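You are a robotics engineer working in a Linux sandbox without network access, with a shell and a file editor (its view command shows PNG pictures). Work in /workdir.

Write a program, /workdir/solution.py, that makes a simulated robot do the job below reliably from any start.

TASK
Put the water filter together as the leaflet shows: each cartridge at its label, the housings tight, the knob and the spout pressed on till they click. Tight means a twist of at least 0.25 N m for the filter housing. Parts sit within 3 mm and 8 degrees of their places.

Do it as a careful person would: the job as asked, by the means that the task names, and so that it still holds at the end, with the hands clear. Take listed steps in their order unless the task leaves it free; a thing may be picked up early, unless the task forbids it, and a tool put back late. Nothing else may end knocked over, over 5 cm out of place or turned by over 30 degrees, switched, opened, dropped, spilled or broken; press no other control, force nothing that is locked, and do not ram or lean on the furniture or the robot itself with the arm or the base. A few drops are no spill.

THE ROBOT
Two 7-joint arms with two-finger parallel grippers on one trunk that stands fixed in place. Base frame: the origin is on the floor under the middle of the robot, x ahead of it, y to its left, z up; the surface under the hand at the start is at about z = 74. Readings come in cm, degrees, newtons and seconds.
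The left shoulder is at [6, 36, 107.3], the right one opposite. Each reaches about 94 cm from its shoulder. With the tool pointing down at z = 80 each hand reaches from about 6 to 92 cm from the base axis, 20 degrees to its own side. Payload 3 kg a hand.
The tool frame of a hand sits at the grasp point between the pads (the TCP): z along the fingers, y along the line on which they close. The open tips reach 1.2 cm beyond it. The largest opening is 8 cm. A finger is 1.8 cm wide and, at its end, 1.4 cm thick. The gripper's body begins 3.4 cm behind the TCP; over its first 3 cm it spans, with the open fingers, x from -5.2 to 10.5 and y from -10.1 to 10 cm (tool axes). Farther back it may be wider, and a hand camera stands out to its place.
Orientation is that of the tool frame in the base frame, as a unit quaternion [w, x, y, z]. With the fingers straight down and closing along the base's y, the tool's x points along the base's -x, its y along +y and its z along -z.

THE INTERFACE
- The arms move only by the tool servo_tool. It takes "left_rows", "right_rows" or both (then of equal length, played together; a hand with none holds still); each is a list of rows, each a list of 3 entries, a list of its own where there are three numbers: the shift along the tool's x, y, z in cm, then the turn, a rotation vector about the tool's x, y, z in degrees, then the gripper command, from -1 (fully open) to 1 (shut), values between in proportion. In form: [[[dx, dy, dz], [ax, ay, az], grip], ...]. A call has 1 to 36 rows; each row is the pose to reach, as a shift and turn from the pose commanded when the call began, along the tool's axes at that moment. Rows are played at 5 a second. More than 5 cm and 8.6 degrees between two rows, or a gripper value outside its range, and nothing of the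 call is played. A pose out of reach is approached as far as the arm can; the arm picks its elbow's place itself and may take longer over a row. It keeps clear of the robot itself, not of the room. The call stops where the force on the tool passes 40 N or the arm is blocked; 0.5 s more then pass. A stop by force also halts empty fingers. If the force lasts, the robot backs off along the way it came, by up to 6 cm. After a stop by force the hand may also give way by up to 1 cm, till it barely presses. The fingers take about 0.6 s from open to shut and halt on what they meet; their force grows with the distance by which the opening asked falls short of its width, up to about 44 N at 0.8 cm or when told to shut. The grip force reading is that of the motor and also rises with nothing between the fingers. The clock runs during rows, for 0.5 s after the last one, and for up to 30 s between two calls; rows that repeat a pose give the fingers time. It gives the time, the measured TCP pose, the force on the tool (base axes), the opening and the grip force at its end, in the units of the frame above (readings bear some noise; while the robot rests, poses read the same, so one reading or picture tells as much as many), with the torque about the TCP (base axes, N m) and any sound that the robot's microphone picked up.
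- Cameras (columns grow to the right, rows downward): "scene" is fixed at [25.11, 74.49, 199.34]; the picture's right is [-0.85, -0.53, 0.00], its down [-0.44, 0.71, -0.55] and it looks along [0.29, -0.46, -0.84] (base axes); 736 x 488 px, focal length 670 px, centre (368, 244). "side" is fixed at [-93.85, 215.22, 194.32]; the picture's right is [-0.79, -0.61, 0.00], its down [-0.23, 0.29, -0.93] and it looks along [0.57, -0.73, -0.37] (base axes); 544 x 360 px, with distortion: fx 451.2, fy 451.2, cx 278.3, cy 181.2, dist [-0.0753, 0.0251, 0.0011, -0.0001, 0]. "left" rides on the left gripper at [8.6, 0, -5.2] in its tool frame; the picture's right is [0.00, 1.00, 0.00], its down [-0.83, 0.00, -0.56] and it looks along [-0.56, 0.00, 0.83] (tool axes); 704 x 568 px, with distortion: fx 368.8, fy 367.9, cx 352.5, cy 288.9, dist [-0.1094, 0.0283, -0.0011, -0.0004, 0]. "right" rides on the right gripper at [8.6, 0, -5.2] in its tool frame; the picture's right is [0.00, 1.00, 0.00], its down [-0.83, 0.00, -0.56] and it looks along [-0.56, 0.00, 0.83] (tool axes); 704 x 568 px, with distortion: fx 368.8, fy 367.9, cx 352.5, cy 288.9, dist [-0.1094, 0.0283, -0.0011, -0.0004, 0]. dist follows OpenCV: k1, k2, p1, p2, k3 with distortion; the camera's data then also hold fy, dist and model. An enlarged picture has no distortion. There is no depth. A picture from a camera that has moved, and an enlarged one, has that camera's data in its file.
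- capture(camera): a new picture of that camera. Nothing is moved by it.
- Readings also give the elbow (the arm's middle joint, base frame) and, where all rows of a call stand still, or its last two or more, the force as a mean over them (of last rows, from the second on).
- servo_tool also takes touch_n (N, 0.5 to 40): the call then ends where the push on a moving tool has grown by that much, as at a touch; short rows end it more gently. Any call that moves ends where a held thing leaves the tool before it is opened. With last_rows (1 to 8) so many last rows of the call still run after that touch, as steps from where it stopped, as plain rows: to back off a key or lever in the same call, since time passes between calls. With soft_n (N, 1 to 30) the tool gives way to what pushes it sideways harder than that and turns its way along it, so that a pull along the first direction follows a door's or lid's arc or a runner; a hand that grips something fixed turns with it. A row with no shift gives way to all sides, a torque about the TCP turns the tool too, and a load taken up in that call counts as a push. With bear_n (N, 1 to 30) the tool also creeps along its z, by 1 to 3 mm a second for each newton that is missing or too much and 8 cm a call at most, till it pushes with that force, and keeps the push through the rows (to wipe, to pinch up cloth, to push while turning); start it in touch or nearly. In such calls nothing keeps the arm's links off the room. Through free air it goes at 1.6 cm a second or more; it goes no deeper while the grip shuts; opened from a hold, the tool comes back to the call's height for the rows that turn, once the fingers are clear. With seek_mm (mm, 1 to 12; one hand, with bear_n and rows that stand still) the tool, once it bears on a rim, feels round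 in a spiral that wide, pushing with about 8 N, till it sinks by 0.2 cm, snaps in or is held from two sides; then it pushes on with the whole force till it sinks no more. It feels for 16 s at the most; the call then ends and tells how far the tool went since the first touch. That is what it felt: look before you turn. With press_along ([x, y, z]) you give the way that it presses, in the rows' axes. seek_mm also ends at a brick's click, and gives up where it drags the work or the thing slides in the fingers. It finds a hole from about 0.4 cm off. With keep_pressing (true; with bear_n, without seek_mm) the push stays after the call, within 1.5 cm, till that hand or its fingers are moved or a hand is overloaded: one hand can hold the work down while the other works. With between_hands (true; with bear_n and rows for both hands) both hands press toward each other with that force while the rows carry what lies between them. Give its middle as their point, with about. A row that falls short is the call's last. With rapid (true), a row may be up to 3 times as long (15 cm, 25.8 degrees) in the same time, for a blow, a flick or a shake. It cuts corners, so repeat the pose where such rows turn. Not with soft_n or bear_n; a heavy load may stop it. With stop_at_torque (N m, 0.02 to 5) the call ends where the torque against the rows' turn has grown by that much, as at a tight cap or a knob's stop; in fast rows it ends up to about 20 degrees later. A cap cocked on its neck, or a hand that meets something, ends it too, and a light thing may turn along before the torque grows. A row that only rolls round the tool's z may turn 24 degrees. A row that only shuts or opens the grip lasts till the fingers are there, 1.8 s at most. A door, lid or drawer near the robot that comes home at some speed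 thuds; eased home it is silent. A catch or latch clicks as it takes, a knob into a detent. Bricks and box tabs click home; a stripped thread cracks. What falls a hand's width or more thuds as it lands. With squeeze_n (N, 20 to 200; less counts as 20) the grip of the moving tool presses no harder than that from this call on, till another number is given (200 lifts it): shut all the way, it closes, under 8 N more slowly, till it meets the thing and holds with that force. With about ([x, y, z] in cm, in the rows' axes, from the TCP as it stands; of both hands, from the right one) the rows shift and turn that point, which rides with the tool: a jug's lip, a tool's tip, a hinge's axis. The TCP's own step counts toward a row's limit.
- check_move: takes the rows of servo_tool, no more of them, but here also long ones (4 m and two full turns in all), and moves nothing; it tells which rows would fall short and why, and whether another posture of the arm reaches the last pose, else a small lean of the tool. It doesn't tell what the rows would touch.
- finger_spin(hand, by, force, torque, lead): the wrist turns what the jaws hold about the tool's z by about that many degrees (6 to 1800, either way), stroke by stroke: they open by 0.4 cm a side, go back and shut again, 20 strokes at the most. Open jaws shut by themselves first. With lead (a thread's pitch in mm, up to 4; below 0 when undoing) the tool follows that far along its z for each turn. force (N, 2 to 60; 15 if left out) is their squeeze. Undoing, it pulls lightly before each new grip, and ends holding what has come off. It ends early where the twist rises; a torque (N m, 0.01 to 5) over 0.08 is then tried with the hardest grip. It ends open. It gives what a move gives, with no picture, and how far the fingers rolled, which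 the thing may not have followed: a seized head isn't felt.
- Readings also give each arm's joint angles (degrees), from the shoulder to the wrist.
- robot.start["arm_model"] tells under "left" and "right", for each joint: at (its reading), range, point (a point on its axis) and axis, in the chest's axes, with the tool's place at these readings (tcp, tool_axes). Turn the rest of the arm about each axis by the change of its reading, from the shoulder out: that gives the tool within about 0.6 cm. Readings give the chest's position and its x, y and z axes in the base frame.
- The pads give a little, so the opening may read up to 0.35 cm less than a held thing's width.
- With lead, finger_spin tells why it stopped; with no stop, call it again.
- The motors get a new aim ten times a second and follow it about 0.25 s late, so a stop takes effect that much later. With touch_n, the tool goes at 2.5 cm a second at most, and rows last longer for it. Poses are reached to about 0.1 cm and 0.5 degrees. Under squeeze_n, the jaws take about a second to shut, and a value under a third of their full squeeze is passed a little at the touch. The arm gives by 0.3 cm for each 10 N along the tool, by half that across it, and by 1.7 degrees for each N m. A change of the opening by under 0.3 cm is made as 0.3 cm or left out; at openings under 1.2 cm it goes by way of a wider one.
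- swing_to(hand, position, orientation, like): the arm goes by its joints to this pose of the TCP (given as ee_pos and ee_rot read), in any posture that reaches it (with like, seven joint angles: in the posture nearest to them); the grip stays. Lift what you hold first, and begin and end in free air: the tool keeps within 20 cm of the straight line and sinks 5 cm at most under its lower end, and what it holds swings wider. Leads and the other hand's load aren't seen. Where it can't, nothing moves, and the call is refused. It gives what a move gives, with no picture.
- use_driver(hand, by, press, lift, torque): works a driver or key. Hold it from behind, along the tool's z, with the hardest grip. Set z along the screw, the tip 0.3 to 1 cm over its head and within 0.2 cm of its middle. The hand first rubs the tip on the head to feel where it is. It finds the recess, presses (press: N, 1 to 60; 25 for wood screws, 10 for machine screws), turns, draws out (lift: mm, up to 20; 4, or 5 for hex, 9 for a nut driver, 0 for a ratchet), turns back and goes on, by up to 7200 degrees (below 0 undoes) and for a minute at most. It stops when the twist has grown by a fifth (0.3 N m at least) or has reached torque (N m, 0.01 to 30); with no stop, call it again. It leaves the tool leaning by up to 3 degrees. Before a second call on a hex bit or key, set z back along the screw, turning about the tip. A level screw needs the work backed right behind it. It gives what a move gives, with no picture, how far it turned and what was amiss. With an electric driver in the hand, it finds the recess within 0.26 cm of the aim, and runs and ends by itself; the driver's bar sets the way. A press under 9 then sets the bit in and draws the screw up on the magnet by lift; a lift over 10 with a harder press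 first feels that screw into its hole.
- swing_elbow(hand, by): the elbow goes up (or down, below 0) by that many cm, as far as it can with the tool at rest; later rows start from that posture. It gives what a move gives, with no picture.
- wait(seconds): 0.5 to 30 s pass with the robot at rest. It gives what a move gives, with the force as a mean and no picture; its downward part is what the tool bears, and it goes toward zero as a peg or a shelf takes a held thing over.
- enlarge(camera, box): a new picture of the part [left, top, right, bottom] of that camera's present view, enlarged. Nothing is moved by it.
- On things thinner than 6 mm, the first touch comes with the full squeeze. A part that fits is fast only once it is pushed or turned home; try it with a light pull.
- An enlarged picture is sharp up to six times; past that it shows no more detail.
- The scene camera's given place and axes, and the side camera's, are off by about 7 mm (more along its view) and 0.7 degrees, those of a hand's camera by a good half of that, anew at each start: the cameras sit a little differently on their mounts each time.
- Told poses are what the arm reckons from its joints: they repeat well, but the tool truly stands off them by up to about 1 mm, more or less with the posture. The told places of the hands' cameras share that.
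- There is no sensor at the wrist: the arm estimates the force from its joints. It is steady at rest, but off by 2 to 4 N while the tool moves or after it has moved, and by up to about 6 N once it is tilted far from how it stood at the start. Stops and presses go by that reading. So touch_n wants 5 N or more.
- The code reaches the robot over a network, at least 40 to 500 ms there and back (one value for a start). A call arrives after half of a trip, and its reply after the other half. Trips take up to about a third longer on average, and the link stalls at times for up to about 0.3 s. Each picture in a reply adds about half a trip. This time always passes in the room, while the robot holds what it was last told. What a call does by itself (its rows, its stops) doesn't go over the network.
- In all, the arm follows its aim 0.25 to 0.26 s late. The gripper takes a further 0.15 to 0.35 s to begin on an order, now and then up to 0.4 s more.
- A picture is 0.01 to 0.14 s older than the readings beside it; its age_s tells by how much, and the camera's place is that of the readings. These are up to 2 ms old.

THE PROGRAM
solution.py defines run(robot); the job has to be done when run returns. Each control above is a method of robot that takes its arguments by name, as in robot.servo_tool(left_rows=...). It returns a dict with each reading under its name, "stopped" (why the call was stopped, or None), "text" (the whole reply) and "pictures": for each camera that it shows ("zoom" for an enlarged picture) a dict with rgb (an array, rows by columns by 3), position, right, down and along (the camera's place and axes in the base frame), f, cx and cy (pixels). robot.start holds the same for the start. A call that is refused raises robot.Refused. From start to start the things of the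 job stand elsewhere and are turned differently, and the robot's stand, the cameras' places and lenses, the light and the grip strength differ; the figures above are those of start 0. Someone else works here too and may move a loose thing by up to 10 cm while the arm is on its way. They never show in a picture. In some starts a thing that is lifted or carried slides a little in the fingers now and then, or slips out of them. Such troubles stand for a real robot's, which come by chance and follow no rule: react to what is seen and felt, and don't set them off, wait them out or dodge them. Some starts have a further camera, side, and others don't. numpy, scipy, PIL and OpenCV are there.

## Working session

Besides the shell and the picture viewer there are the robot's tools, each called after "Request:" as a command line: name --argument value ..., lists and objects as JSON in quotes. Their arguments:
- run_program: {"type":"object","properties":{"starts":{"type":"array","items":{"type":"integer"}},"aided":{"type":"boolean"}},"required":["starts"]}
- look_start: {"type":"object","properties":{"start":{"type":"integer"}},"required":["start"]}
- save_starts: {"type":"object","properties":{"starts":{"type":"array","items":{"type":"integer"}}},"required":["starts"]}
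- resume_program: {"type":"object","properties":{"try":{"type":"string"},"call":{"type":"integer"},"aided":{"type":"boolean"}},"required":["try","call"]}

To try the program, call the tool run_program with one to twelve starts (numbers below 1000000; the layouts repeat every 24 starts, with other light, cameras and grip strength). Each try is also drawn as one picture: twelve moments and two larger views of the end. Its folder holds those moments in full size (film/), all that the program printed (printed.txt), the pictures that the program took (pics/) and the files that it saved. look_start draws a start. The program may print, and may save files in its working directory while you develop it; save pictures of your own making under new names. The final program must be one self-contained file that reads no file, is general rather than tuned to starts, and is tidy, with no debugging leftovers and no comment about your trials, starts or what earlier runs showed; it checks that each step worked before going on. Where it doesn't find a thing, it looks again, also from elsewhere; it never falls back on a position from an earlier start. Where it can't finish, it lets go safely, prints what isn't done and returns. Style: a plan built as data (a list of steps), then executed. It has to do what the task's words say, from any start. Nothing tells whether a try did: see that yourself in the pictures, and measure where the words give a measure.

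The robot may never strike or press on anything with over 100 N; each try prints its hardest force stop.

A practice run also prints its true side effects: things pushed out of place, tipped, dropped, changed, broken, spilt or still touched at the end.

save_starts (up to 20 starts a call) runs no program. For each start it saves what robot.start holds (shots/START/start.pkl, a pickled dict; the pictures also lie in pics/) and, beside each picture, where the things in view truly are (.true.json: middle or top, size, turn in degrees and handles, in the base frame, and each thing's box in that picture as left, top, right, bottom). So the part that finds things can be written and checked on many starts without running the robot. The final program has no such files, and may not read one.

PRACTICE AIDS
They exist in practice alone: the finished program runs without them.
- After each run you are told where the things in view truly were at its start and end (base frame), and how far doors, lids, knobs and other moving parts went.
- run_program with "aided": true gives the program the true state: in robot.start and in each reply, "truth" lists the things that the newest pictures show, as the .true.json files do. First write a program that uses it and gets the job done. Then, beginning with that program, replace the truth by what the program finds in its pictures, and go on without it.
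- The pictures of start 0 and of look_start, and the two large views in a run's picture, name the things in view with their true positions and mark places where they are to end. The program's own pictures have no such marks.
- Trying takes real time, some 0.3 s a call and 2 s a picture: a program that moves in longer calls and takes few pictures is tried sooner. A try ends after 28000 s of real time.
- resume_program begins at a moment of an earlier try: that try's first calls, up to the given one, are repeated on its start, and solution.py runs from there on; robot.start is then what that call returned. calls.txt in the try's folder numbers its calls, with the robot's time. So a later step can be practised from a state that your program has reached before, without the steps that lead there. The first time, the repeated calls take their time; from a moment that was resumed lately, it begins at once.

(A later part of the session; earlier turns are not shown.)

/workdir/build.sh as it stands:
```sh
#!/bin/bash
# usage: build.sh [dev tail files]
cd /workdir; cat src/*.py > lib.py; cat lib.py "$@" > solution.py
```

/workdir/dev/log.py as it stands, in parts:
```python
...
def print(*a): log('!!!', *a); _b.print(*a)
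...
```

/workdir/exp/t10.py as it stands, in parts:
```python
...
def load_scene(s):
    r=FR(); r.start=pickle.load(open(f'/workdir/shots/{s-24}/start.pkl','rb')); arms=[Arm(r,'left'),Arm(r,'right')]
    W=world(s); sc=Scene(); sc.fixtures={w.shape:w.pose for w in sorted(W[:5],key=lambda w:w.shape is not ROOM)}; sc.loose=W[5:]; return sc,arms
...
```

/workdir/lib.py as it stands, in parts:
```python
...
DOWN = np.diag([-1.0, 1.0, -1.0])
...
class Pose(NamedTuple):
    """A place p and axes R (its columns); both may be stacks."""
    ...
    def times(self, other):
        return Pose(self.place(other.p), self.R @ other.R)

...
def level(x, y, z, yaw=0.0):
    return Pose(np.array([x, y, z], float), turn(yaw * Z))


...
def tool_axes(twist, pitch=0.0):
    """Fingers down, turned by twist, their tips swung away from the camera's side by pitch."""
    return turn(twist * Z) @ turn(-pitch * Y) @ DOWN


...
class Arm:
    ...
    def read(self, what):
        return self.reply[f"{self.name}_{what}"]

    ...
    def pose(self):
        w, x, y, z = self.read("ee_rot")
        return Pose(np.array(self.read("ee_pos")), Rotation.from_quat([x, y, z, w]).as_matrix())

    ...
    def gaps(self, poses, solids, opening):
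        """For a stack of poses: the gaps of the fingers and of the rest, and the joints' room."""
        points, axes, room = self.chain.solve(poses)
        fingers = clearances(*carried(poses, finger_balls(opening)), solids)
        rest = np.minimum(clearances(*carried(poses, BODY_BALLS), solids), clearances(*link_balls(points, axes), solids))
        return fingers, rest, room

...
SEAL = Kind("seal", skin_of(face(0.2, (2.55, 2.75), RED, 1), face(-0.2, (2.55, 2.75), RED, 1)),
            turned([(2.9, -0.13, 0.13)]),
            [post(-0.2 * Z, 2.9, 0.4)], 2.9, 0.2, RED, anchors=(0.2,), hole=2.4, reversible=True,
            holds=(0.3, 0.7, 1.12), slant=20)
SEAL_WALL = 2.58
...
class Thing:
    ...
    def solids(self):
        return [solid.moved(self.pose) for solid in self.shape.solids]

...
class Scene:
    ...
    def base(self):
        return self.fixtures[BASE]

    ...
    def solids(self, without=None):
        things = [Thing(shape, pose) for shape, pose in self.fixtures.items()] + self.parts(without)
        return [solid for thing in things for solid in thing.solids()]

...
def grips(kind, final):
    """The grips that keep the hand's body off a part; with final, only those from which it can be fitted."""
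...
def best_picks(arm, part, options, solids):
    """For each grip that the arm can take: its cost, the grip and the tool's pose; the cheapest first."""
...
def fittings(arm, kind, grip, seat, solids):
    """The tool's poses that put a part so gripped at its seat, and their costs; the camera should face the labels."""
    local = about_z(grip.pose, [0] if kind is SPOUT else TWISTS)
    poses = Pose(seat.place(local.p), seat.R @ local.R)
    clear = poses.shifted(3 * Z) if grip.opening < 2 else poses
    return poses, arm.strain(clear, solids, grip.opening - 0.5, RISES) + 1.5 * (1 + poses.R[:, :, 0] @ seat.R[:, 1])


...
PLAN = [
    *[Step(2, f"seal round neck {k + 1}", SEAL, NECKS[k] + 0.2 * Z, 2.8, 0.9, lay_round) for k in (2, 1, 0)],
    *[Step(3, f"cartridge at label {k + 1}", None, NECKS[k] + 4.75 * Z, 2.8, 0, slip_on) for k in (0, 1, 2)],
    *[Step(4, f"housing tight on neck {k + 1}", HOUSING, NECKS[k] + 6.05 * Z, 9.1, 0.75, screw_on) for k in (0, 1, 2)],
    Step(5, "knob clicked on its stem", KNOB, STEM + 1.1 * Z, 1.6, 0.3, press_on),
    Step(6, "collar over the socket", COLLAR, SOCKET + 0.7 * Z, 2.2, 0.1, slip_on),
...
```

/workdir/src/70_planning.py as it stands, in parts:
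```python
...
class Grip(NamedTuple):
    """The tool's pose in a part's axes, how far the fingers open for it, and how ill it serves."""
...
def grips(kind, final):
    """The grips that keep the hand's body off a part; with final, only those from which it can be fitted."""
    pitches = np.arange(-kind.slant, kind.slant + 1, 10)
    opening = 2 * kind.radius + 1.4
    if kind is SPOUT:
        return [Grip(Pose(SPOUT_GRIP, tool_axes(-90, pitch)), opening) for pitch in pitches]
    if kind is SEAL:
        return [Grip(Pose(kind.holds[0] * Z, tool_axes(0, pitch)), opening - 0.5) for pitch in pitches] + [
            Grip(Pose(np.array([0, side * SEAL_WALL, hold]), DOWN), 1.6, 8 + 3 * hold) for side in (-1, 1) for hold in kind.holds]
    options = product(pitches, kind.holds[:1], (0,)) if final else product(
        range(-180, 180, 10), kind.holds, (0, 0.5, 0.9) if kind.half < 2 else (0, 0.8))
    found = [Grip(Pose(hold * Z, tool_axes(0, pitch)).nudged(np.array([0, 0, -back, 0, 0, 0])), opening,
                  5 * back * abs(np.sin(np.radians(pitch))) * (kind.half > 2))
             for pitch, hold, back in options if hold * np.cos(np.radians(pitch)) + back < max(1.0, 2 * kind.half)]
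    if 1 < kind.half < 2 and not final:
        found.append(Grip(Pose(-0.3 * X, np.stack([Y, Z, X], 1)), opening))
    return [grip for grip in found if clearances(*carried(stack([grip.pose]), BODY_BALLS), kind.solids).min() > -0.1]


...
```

```bash
cd /workdir/exp; export OMP_NUM_THREADS=1 OPENBLAS_NUM_THREADS=1; cat > t11.py <<'E'
from t10 import *
for s in (25,33):
    sc,arms=load_scene(s); st=PLAN[0]; seat=sc.base.times(level(*st.seat+st.rest*Z)); print(s,seat.p)
    for p in sc.loose: print('  ',p.shape.name,p.pose.p.round(1),round(p.tilt))
    part=[p for p in sc.loose if p.shape is SEAL][0]; solids=sc.solids(part)
    for arm in arms:
        for g in grips(SEAL,True):
            poses,c=fittings(arm,SEAL,g,seat,solids)
            f,r,room=arm.gaps(poses,solids,g.opening-.5)
            k=np.argmax(np.minimum(f.min(1),r.min(1)))
            print(arm.name,g.opening,g.pose.p,(c<np.inf).sum(),c.min(),'best',k,f[k].min().round(2),f[k].argmin(),r[k].min().round(2),r[k].argmin(),room[k].round())
        print(arm.name,len(best_picks(arm,part,grips(SEAL,True),solids)))
E
python3 t11.py
```

```text
25 [74.46 -5.96 78.76]
   housing [ 74.9 -25.   78.1] 90
   housing [ 92.4 -35.7  76.9] 90
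   housing [ 77.7 -47.7  77.9] 83
   sediment cartridge [86.4 27.7 80. ] 0
   carbon cartridge [86.2 18.3 80. ] 0
   mineral cartridge [80.9 32.7 80. ] 0
   knob [ 68.3 -24.1  76.3] 0
   collar [ 65.2 -29.2  75.7] 32
   seal [73.2 30.5 76.3] 0
   seal [72.1 22.1 76.3] 0
   seal [74.2 39.  76.3] 0
   spout [ 71.9 -40.6  83.3] 1
left 6.699999999999999 [0.  0.  0.3] 0 inf best 46 -0.12 3 0.98 5 -1.0
left 6.699999999999999 [0.  0.  0.3] 0 inf best 15 -0.02 3 1.32 9 -1.0
left 6.699999999999999 [0.  0.  0.3] 0 inf best 14 0.12 3 1.5 11 -8.0
left 6.699999999999999 [0.  0.  0.3] 0 inf best 39 -0.02 3 1.32 9 -1.0
left 6.699999999999999 [0.  0.  0.3] 0 inf best 22 -0.12 3 0.57 24 -1.0
left 1.6 [ 0.   -2.58  0.3 ] 22 2.4147900681573553 best 30 -0.41 10 1.5 11 -1.0
left 1.6 [ 0.   -2.58  0.7 ] 22 2.210789285969765 best 30 -0.68 10 1.9 11 -1.0
left 1.6 [ 0.   -2.58  1.12] 22 2.204184945142817 best 16 -0.36 10 2.32 11 -1.0
left 1.6 [0.   2.58 0.3 ] 17 0.9433690000003638 best 6 -0.41 10 1.5 11 -1.0
left 1.6 [0.   2.58 0.7 ] 17 0.7418641657910028 best 6 -0.68 10 1.9 11 -1.0
left 1.6 [0.   2.58 1.12] 17 0.7371581434986576 best 40 -0.36 10 2.32 11 -1.0
left 1
right 6.699999999999999 [0.  0.  0.3] 0 inf best 46 -0.12 3 0.98 5 18.0
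right 6.699999999999999 [0.  0.  0.3] 0 inf best 15 -0.02 3 1.32 9 16.0
right 6.699999999999999 [0.  0.  0.3] 42 0.7918520983333801 best 14 0.12 3 1.5 11 34.0
right 6.699999999999999 [0.  0.  0.3] 0 inf best 39 -0.02 3 1.32 9 16.0
right 6.699999999999999 [0.  0.  0.3] 0 inf best 22 -0.12 3 0.57 24 41.0
right 1.6 [ 0.   -2.58  0.3 ] 43 0.19530264372408268 best 30 -0.41 10 1.5 11 23.0
right 1.6 [ 0.   -2.58  0.7 ] 43 2.6391182034187705e-14 best 30 -0.68 10 1.9 11 24.0
right 1.6 [ 0.   -2.58  1.12] 43 2.6391182034187705e-14 best 16 -0.36 10 2.32 11 32.0
right 1.6 [0.   2.58 0.3 ] 42 0.19530269247138782 best 6 -0.41 10 1.5 11 23.0
right 1.6 [0.   2.58 0.7 ] 42 2.6391182034187705e-14 best 6 -0.68 10 1.9 11 24.0
right 1.6 [0.   2.58 1.12] 42 2.6391182034187705e-14 best 40 -0.36 10 2.32 11 17.0
right 0
33 [ 72.34 -10.9   78.61]
   housing [ 75.7 -27.7  78.1] 90
   housing [ 82.4 -47.3  78.1] 90
   housing [ 87.3 -37.   76.8] 90
   sediment cartridge [78.7 23.6 79.9] 0
   carbon cartridge [86.2 22.3 78.7] 0
   mineral cartridge [79.1 31.8 79.9] 0
   knob [ 68.8 -29.2  76.3] 0
   collar [ 61.9 -25.8  75.4] 27
   seal [65.7 17.  76.3] 0
   seal [66.3 25.5 76.3] 0
   seal [66.8 33.9 76.3] 0
   spout [ 70.2 -45.5  83. ] 1
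left 6.699999999999999 [0.  0.  0.3] 0 inf best 6 -0.12 3 1.4 5 -1.0
left 6.699999999999999 [0.  0.  0.3] 0 inf best 45 -0.02 3 1.45 11 -1.0
left 6.699999999999999 [0.  0.  0.3] 0 inf best 6 0.12 3 1.5 11 -1.0
left 6.699999999999999 [0.  0.  0.3] 0 inf best 21 -0.02 3 1.45 11 -1.0
left 6.699999999999999 [0.  0.  0.3] 0 inf best 30 -0.12 3 1.4 5 -1.0
left 1.6 [ 0.   -2.58  0.3 ] 15 3.481160775581878 best 25 -0.41 10 1.5 11 -1.0
left 1.6 [ 0.   -2.58  0.7 ] 16 3.272827789987728 best 7 -0.68 10 1.9 11 -1.0
left 1.6 [ 0.   -2.58  1.12] 16 3.262609120447471 best 23 -0.36 10 2.32 11 -1.0
left 1.6 [0.   2.58 0.3 ] 11 1.7794080132852708 best 1 -0.41 10 1.5 11 -1.0
left 1.6 [0.   2.58 0.7 ] 11 1.5719702504384694 best 31 -0.68 10 1.9 11 -1.0
left 1.6 [0.   2.58 1.12] 11 1.56245287652778 best 47 -0.36 10 2.32 11 -1.0
left 1
right 6.699999999999999 [0.  0.  0.3] 0 inf best 6 -0.12 3 1.4 5 35.0
right 6.699999999999999 [0.  0.  0.3] 0 inf best 45 -0.02 3 1.45 11 -1.0
right 6.699999999999999 [0.  0.  0.3] 42 0.7918520983333579 best 6 0.12 3 1.5 11 48.0
right 6.699999999999999 [0.  0.  0.3] 0 inf best 21 -0.02 3 1.45 11 39.0
right 6.699999999999999 [0.  0.  0.3] 0 inf best 30 -0.12 3 1.4 5 35.0
right 1.6 [ 0.   -2.58  0.3 ] 43 0.19530266699502533 best 25 -0.41 10 1.5 11 39.0
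right 1.6 [ 0.   -2.58  0.7 ] 43 2.0466504052239522e-15 best 7 -0.68 10 1.9 11 46.0
right 1.6 [ 0.   -2.58  1.12] 43 2.0466504052239522e-15 best 23 -0.36 10 2.32 11 40.0
right 1.6 [0.   2.58 0.3 ] 42 0.19530266920062042 best 1 -0.41 10 1.5 11 18.0
right 1.6 [0.   2.58 0.7 ] 42 2.0466504052239522e-15 best 31 -0.68 10 1.9 11 46.0
right 1.6 [0.   2.58 1.12] 42 2.0466504052239522e-15 best 47 -0.36 10 2.32 11 3.0
right 0
```

```bash
cd /workdir; python3 - <<'E'
import re
p='src/70_planning.py'; s=open(p).read()
s=s.replace("""        return [Grip(Pose(kind.holds[0] * Z, tool_axes(0, pitch)), opening - 0.5) for pitch in pitches] + [
            Grip(Pose(np.array([0, side * SEAL_WALL, hold]), DOWN), 1.6, 8 + 3 * hold) for side in (-1, 1) for hold in kind.holds]
""","""        across = [Grip(Pose((kind.holds[0] + abs(pitch) / 75) * Z, tool_axes(0, pitch)), opening - 0.5) for pitch in pitches]
        return across + [Grip(Pose(np.array([0, side * SEAL_WALL, hold]), DOWN), 1.6, 8 + 3 * hold) for side in (-1, 1) for hold in kind.holds]
""")
open(p,'w').write(s)
E
./build.sh; cd exp; export OMP_NUM_THREADS=1 OPENBLAS_NUM_THREADS=1; timeout 500 python3 t10.py 25 33 | cut -c1-170
```

```text
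25 [74.12 -0.97 77.66]
  1.7s to_seat left seal [74. 39. 76.] cost 1.7 pick[tw    0 lean 10] put[tw  -26 lean  9] at [74. -6. 79.] tilt 0
  1.0s to_seat left seal [72. 22. 76.] cost 1.6 pick[tw   45 lean  0] put[tw   33 lean  0] at [74.  3. 79.] tilt 0
  0.5s to_seat left seal [73. 31. 76.] cost 1.7 pick[tw  -30 lean 10] put[tw  -11 lean  9] at [73. 11. 79.] tilt 0
  0.3s to_seat left sedimen [86. 28. 80.] cost 0.7 pick[tw  -14 lean 10] put[tw    3 lean  9] at [73. 11. 82.] tilt 0
  0.3s to_seat left carbon  [86. 18. 80.] cost 0.7 pick[tw    0 lean 20] put[tw   33 lean 19] at [74.  3. 82.] tilt 0
  0.3s to_seat left mineral [81. 33. 80.] cost 0.7 pick[tw    0 lean 10] put[tw  -11 lean  9] at [74. -6. 82.] tilt 0
  3.3s o_table right housing [ 78. -48.  78.] cost 5.2 pick[tw   50 lean 24] put[tw   75 lean 59] at [48.  0. 80.] tilt 0
  0.2s to_seat left housing [48.  0. 80.] cost 0.0 pick[tw    0 lean  0] put[tw    3 lean  0] at [73. 11. 84.] tilt 0
  2.4s o_table right housing [ 75. -25.  78.] cost 8.9 pick[tw   92 lean 24] put[tw  -30 lean 70] at [48.  0. 80.] tilt 0
  0.2s to_seat left housing [48.  0. 80.] cost 0.0 pick[tw    0 lean  0] put[tw    3 lean  0] at [74.  3. 84.] tilt 0
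  4.6s g_moves right housing [ 92. -36.  77.] cost 8.3 pick[tw  150 lean 35] put[tw  150 lean 35] at [ 88. -33.  77.] tilt 89
  0.7s o_table right housing [ 90. -35.  77.] cost 20.6 pick[tw   60 lean 12] put[tw   90 lean  9] at [48. -0. 77.] tilt 90
  1.2s o_table left housing [48. -0. 77.] cost 2.8 pick[tw   90 lean 39] put[tw  -75 lean 50] at [48.  0. 80.] tilt 0
  0.2s to_seat right housing [48.  0. 80.] cost 0.0 pick[tw    0 lean  0] put[tw    3 lean  0] at [74. -6. 84.] tilt 0
  0.8s to_seat right knob [ 68. -24.  76.] cost 2.1 pick[tw   60 lean 20] put[tw   71 lean 19] at [ 79. -13.  79.] tilt 0
  0.3s to_seat right collar [ 65. -29.  76.] cost 6.1 pick[tw  -27 lean 15] put[tw  -56 lean 19] at [ 72. -14.  78.] tilt 0
  0.1s to_seat right spout [ 72. -41.  83.] cost 5.1 pick[tw  169 lean  0] put[tw  183 lean  0] at [ 72. -14.  86.] tilt 0
33 [72.22 -5.9  77.51]
  1.9s to_seat right seal [66. 17. 76.] cost 1.8 pick[tw    0 lean 19] put[tw  -36 lean 19] at [ 72. -11.  79.] tilt 0
  0.8s to_seat left seal [67. 34. 76.] cost 1.4 pick[tw    0 lean  0] put[tw   31 lean  0] at [72. -2. 79.] tilt 0
  0.4s to_seat left seal [66. 25. 76.] cost 1.3 pick[tw   -7 lean  0] put[tw    1 lean  0] at [72.  6. 79.] tilt 0
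  0.3s to_seat left sedimen [79. 24. 80.] cost 0.1 pick[tw   44 lean  0] put[tw    1 lean  0] at [72.  6. 82.] tilt 0
  0.3s to_seat left carbon  [86. 22. 79.] cost 0.7 pick[tw  -15 lean 20] put[tw   31 lean 19] at [72. -2. 82.] tilt 0
  0.3s to_seat left mineral [79. 32. 80.] cost 1.1 pick[tw    0 lean 10] put[tw  -43 lean  9] at [ 72. -11.  82.] tilt 0
  3.3s o_table right housing [ 76. -28.  78.] cost 4.9 pick[tw   17 lean 30] put[tw    0 lean 59] at [48.  0. 80.] tilt 0
  0.3s to_seat left housing [48.  0. 80.] cost 0.0 pick[tw    0 lean  0] put[tw    1 lean  0] at [72.  6. 84.] tilt 0
  2.5s o_table right housing [ 82. -47.  78.] cost 11.2 pick[tw    0 lean 29] put[tw  -45 lean 70] at [48.  0. 80.] tilt 0
  0.3s to_seat right housing [48.  0. 80.] cost 0.0 pick[tw    0 lean  0] put[tw    1 lean  0] at [72. -2. 84.] tilt 0
  2.2s o_table right housing [ 87. -37.  77.] cost 15.0 pick[tw   70 lean 15] put[tw   89 lean  0] at [48. -0. 77.] tilt 89
  1.9s o_table left housing [48. -0. 77.] cost 2.8 pick[tw   90 lean 39] put[tw  -75 lean 50] at [48. -0. 80.] tilt 0
  0.3s to_seat right housing [48. -0. 80.] cost 0.0 pick[tw    0 lean  0] put[tw    1 lean  0] at [ 72. -11.  84.] tilt 0
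  0.9s to_seat right knob [ 69. -29.  76.] cost 1.8 pick[tw  -29 lean  9] put[tw  -21 lean 10] at [ 76. -18.  79.] tilt 0
  0.9s to_seat right collar [ 62. -26.  75.] cost 3.8 pick[tw  -30 lean  7] put[tw  -58 lean 20] at [ 70. -18.  78.] tilt 0
  0.2s to_seat right spout [ 70. -46.  83.] cost 5.7 pick[tw  178 lean  9] put[tw  181 lean 10] at [ 70. -18.  86.] tilt 0
```

```bash
cd /workdir; ls runs | tail -20; grep -n "spout" runs/021_start30/log.txt | tail -30 | cut -c1-260; tail -30 runs/021_start30/log.txt | cut -c1-260
```

```text
014_start27
014_start30
014_start31
014_start32
015_start30
016_start30
017_start30
018_start24
018_start26
018_start27
018_start29
018_start32
019_start24
020_start27
021_start24
021_start27
021_start28
021_start30
022_start24
022_start30
8:  103 c80     fit judged_spout spout [5, 8, 11] share 0.50 moved [ 0.01 -0.1  -0.15] [ 0.91  0.54 -1.59] at [ 66.08 -41.65  83.15] TRUE d [0.12 0.06 0.01] tilt 1 yaw -88.0 yaw -89.8
17:  103 c80        spout [ 66.08 -41.65  83.15] tilt 1 TRUE d [-3.48  0.05  0.05] tilt 1 yaw -88.0
56:  279 c184    fit judged_spout spout [146, 149, 152] share 0.49 moved [ 0.01 -0.09 -0.07] [ 1.17  0.77 -1.7 ] at [ 66.09 -41.65  83.23] TRUE d [ 0.11  0.05 -0.08] tilt 1 yaw -88.0 yaw -90.0
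65:  279 c184       spout [ 66.09 -41.65  83.23] tilt 1 TRUE d [-3.49  0.05 -0.03] tilt 1 yaw -88.0
99:  454 c292    fit judged_spout spout [256, 259, 262] share 0.51 moved [ 0.03 -0.08 -0.13] [ 1.04  0.67 -1.49] at [ 66.1  -41.65  83.17] TRUE d [ 0.1   0.06 -0.01] tilt 1 yaw -88.0 yaw -89.7
108:  454 c292       spout [ 66.1  -41.65  83.17] tilt 1 TRUE d [-3.5   0.05  0.03] tilt 1 yaw -88.0
127:  566 c363    fit judged_spout spout [325, 328, 331] share 0.50 moved [ 0.01 -0.06 -0.06] [ 1.16  0.85 -1.62] at [ 66.09 -41.63  83.24] TRUE d [ 0.11  0.04 -0.09] tilt 1 yaw -88.0 yaw -89.8
136:  566 c363       spout [ 66.09 -41.63  83.24] tilt 1 TRUE d [-3.49  0.03 -0.04] tilt 1 yaw -88.0
152:  674 c433    fit judged_spout spout [397, 400, 403] share 0.46 moved [ 0.01 -0.13 -0.21] [ 1.07  0.89 -1.51] at [ 66.09 -41.7   83.09] TRUE d [0.11 0.11 0.06] tilt 1 yaw -88.0 yaw -89.8
161:  674 c433       spout [ 66.09 -41.7   83.09] tilt 1 TRUE d [-3.49  0.1   0.11] tilt 1 yaw -88.0
297: 1448 c770    fit judged_spout spout [734, 737, 740] share 0.53 moved [ 0.   -0.08 -0.21] [ 0.7  -0.11 -1.15] at [ 66.06 -41.64  83.09] TRUE d [0.14 0.08 0.12] tilt 1 yaw -88.0 yaw -89.3
300: 1448 c770       spout [ 66.06 -41.64  83.09] tilt 1 TRUE d [-3.46  0.04  0.11] tilt 1 yaw -88.0
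334: 1563 c837  ===== spout clicked into the socket real 2247 cpu 161
335: 1563 c837    move fit t right spout [ 66.06 -41.64  83.09] cost 2.3 pick[tw 0 lean 0] put[tw -4 lean 0] [ 63.56 -12.22  91.2 ] 0.0s
336: 1576 c845    fit judged_spout spout [842, 845] share 0.47 moved [ 0.06  0.07 -0.08] [-0.92  0.31  0.78] at [ 66.11 -41.56  83.01] TRUE d [0.08 0.05 0.18] tilt 1 yaw -88.0 yaw -88.6
337: 1576 c845    track spout [ 66.11 -41.56  83.01] tilt 0 TRUE d [-3.51 -0.04  0.19] tilt 1 yaw -88.0 0.1s
338: 1576 c845    move fit t right spout [ 66.11 -41.56  83.01] cost 2.3 pick[tw 1 lean 0] put[tw -4 lean 0] [ 63.56 -12.22  91.2 ] 0.0s
339: 1581 c848    fit confirm spout [848] share 0.45 moved [ 0.03  0.11 -0.  ] [-0.   -0.    1.32] at [ 66.14 -41.45  83.01] TRUE d [0.05 0.03 0.18] tilt 1 yaw -88.0 yaw -87.3
344: 1599 c859    fit see_held spout [859] share 0.29 moved [-0.03 -0.    0.05] [-0.    1.25  0.  ] at [ 64.01 -12.19  89.26] TRUE d [-0.02 -0.08  0.17] tilt 1 yaw -94.0 yaw -94.2
345: 1599 c859  !!! spout clicked into the socket: the spout is not seen in the fingers
348: 1610 c864  !!! spout clicked into the socket: the right hand has no free way to [ 36. -38. 108.]
350: 1610 c864  !!! spout clicked into the socket: the right hand has no free way to [ 36. -38. 108.]
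352: 1610 c864  !!! spout clicked into the socket: the right hand has no free way to [ 36. -38. 108.]
354: 1610 c864  !!! spout clicked into the socket: the right hand has no free way to [ 36. -38. 108.]
356: 1610 c864  !!! spout clicked into the socket: the right hand has no free way to [ 36. -38. 108.]
358: 1610 c864  !!! spout clicked into the socket: the right hand has no free way to [ 36. -38. 108.]
360: 1610 c864  !!! spout clicked into the socket: the right hand has no free way to [ 36. -38. 108.]
361: 1610 c864  !!! Not done: spout clicked into the socket
 1563 c837  ===== spout clicked into the socket real 2247 cpu 161
 1563 c837    move fit t right spout [ 66.06 -41.64  83.09] cost 2.3 pick[tw 0 lean 0] put[tw -4 lean 0] [ 63.56 -12.22  91.2 ] 0.0s
 1576 c845    fit judged_spout spout [842, 845] share 0.47 moved [ 0.06  0.07 -0.08] [-0.92  0.31  0.78] at [ 66.11 -41.56  83.01] TRUE d [0.08 0.05 0.18] tilt 1 yaw -88.0 yaw -88.6
 1576 c845    track spout [ 66.11 -41.56  83.01] tilt 0 TRUE d [-3.51 -0.04  0.19] tilt 1 yaw -88.0 0.1s
 1576 c845    move fit t right spout [ 66.11 -41.56  83.01] cost 2.3 pick[tw 1 lean 0] put[tw -4 lean 0] [ 63.56 -12.22  91.2 ] 0.0s
 1581 c848    fit confirm spout [848] share 0.45 moved [ 0.03  0.11 -0.  ] [-0.   -0.    1.32] at [ 66.14 -41.45  83.01] TRUE d [0.05 0.03 0.18] tilt 1 yaw -88.0 yaw -87.3
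 1584 c849       servo r {'touch_n': 9} [ 65.7  -41.42  90.11] F [-1.1, -0.2, 1.2] w 2.56 gf 0.0 
 1586 c850       servo r {'touch_n': 7} [ 65.76 -41.43  88.63] F [-1.4, 0.9, 1.8] w 2.56 gf 0.0 
 1591 c854       servo r {'squeeze_n': 45} [ 65.68 -41.46  88.58] F [-1.6, 0.2, 1.6] w 1.14 gf 42.9 
 1592 c855       wait r {'seconds': 0.5} [ 65.68 -41.46  88.58] F [-1.6, 0.0, 1.6] w 1.12 gf 43.1 
 1599 c859    fit see_held spout [859] share 0.29 moved [-0.03 -0.    0.05] [-0.    1.25  0.  ] at [ 64.01 -12.19  89.26] TRUE d [-0.02 -0.08  0.17] tilt 1 yaw -94.0 yaw -94.2
 1599 c859  !!! spout clicked into the socket: the spout is not seen in the fingers
 1607 c862       servo r {'touch_n': 6} [ 65.68 -41.5   88.59] F [-1.5, -0.6, 1.7] w 1.12 gf 43.0 stopped in row 14 (right hand): the force on the tool changed by as much as was asked; the
 1610 c864    travel failed: the right hand has no free way to [ 36. -38. 108.]
 1610 c864  !!! spout clicked into the socket: the right hand has no free way to [ 36. -38. 108.]
 1610 c864    travel failed: the right hand has no free way to [ 36. -38. 108.]
 1610 c864  !!! spout clicked into the socket: the right hand has no free way to [ 36. -38. 108.]
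 1610 c864    travel failed: the right hand has no free way to [ 36. -38. 108.]
 1610 c864  !!! spout clicked into the socket: the right hand has no free way to [ 36. -38. 108.]
 1610 c864    travel failed: the right hand has no free way to [ 36. -38. 108.]
 1610 c864  !!! spout clicked into the socket: the right hand has no free way to [ 36. -38. 108.]
 1610 c864    travel failed: the right hand has no free way to [ 36. -38. 108.]
 1610 c864  !!! spout clicked into the socket: the right hand has no free way to [ 36. -38. 108.]
 1610 c864    travel failed: the right hand has no free way to [ 36. -38. 108.]
 1610 c864  !!! spout clicked into the socket: the right hand has no free way to [ 36. -38. 108.]
 1610 c864    travel failed: the right hand has no free way to [ 36. -38. 108.]
 1610 c864  !!! spout clicked into the socket: the right hand has no free way to [ 36. -38. 108.]
 1610 c864  !!! Not done: spout clicked into the socket
 1618 c867       swing_elbow right [  8. -48. -11. 158.  -8.  69.   4.] 
 1618 c867  END real 2311 cpu 165
```

```bash
cd /workdir; grep -n -B4 "travel failed" runs/021_start28/log.txt | cut -c1-230 | head -90; grep -c "travel failed" runs/021_start2[47]/log.txt
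```

```text
55-  240 c157       swing_elbow right [-14. -48.   9. 158.   7.  69. -10.] 
56-  248 c163       swing_elbow left [ 25.  20. -26. 124.  20.  40.  75.] 
57-  248 c164    track seal [62.47 37.97 76.3 ] tilt 8 TRUE d [ 0.03 -0.07  0.1 ] tilt 8 yaw -90.0 0.2s
58-  248 c164    move fit 3 left seal [62.47 37.97 76.3 ] cost 8.5 pick[tw -89 lean 2] put[tw 19 lean 9] [66.91 -6.16 79.05] 0.3s
59:  248 c165    travel failed: the left hand has no free way to [62. 38. 83.]
--
194-  794 c470    fit check_seat housing [467, 470] share 0.77 moved [-0.01 -0.02 -0.09] [-0.45  0.46 -0.  ] at [65.6  10.71 83.46] TRUE d [ 0.   -0.01  0.04] tilt 0 yaw 86.0 
195-  794 c470    move set_down 2 left housing [ 69.09 -23.91  78.05] cost 6.3 pick[tw 20 lean 33] put[tw -15 lean 59] [45.    0.   84.22] 3.7s
196-  811 c478    track housing [ 70.14 -27.51  77.88] tilt 89 TRUE d [ 0.06 -0.09  0.12] tilt 89 yaw -72.0 2.2s
197-  811 c478    move roll 2 left housing [ 70.14 -27.51  77.88] cost 13.7 pick[tw -240 lean 50] put[tw -240 lean 50] [ 67.13 -24.09  82.53] 1.8s
198:  811 c479    travel failed: the left hand has no free way to [ 67. -30.  88.]
runs/021_start24/log.txt:1
runs/021_start27/log.txt:0
```

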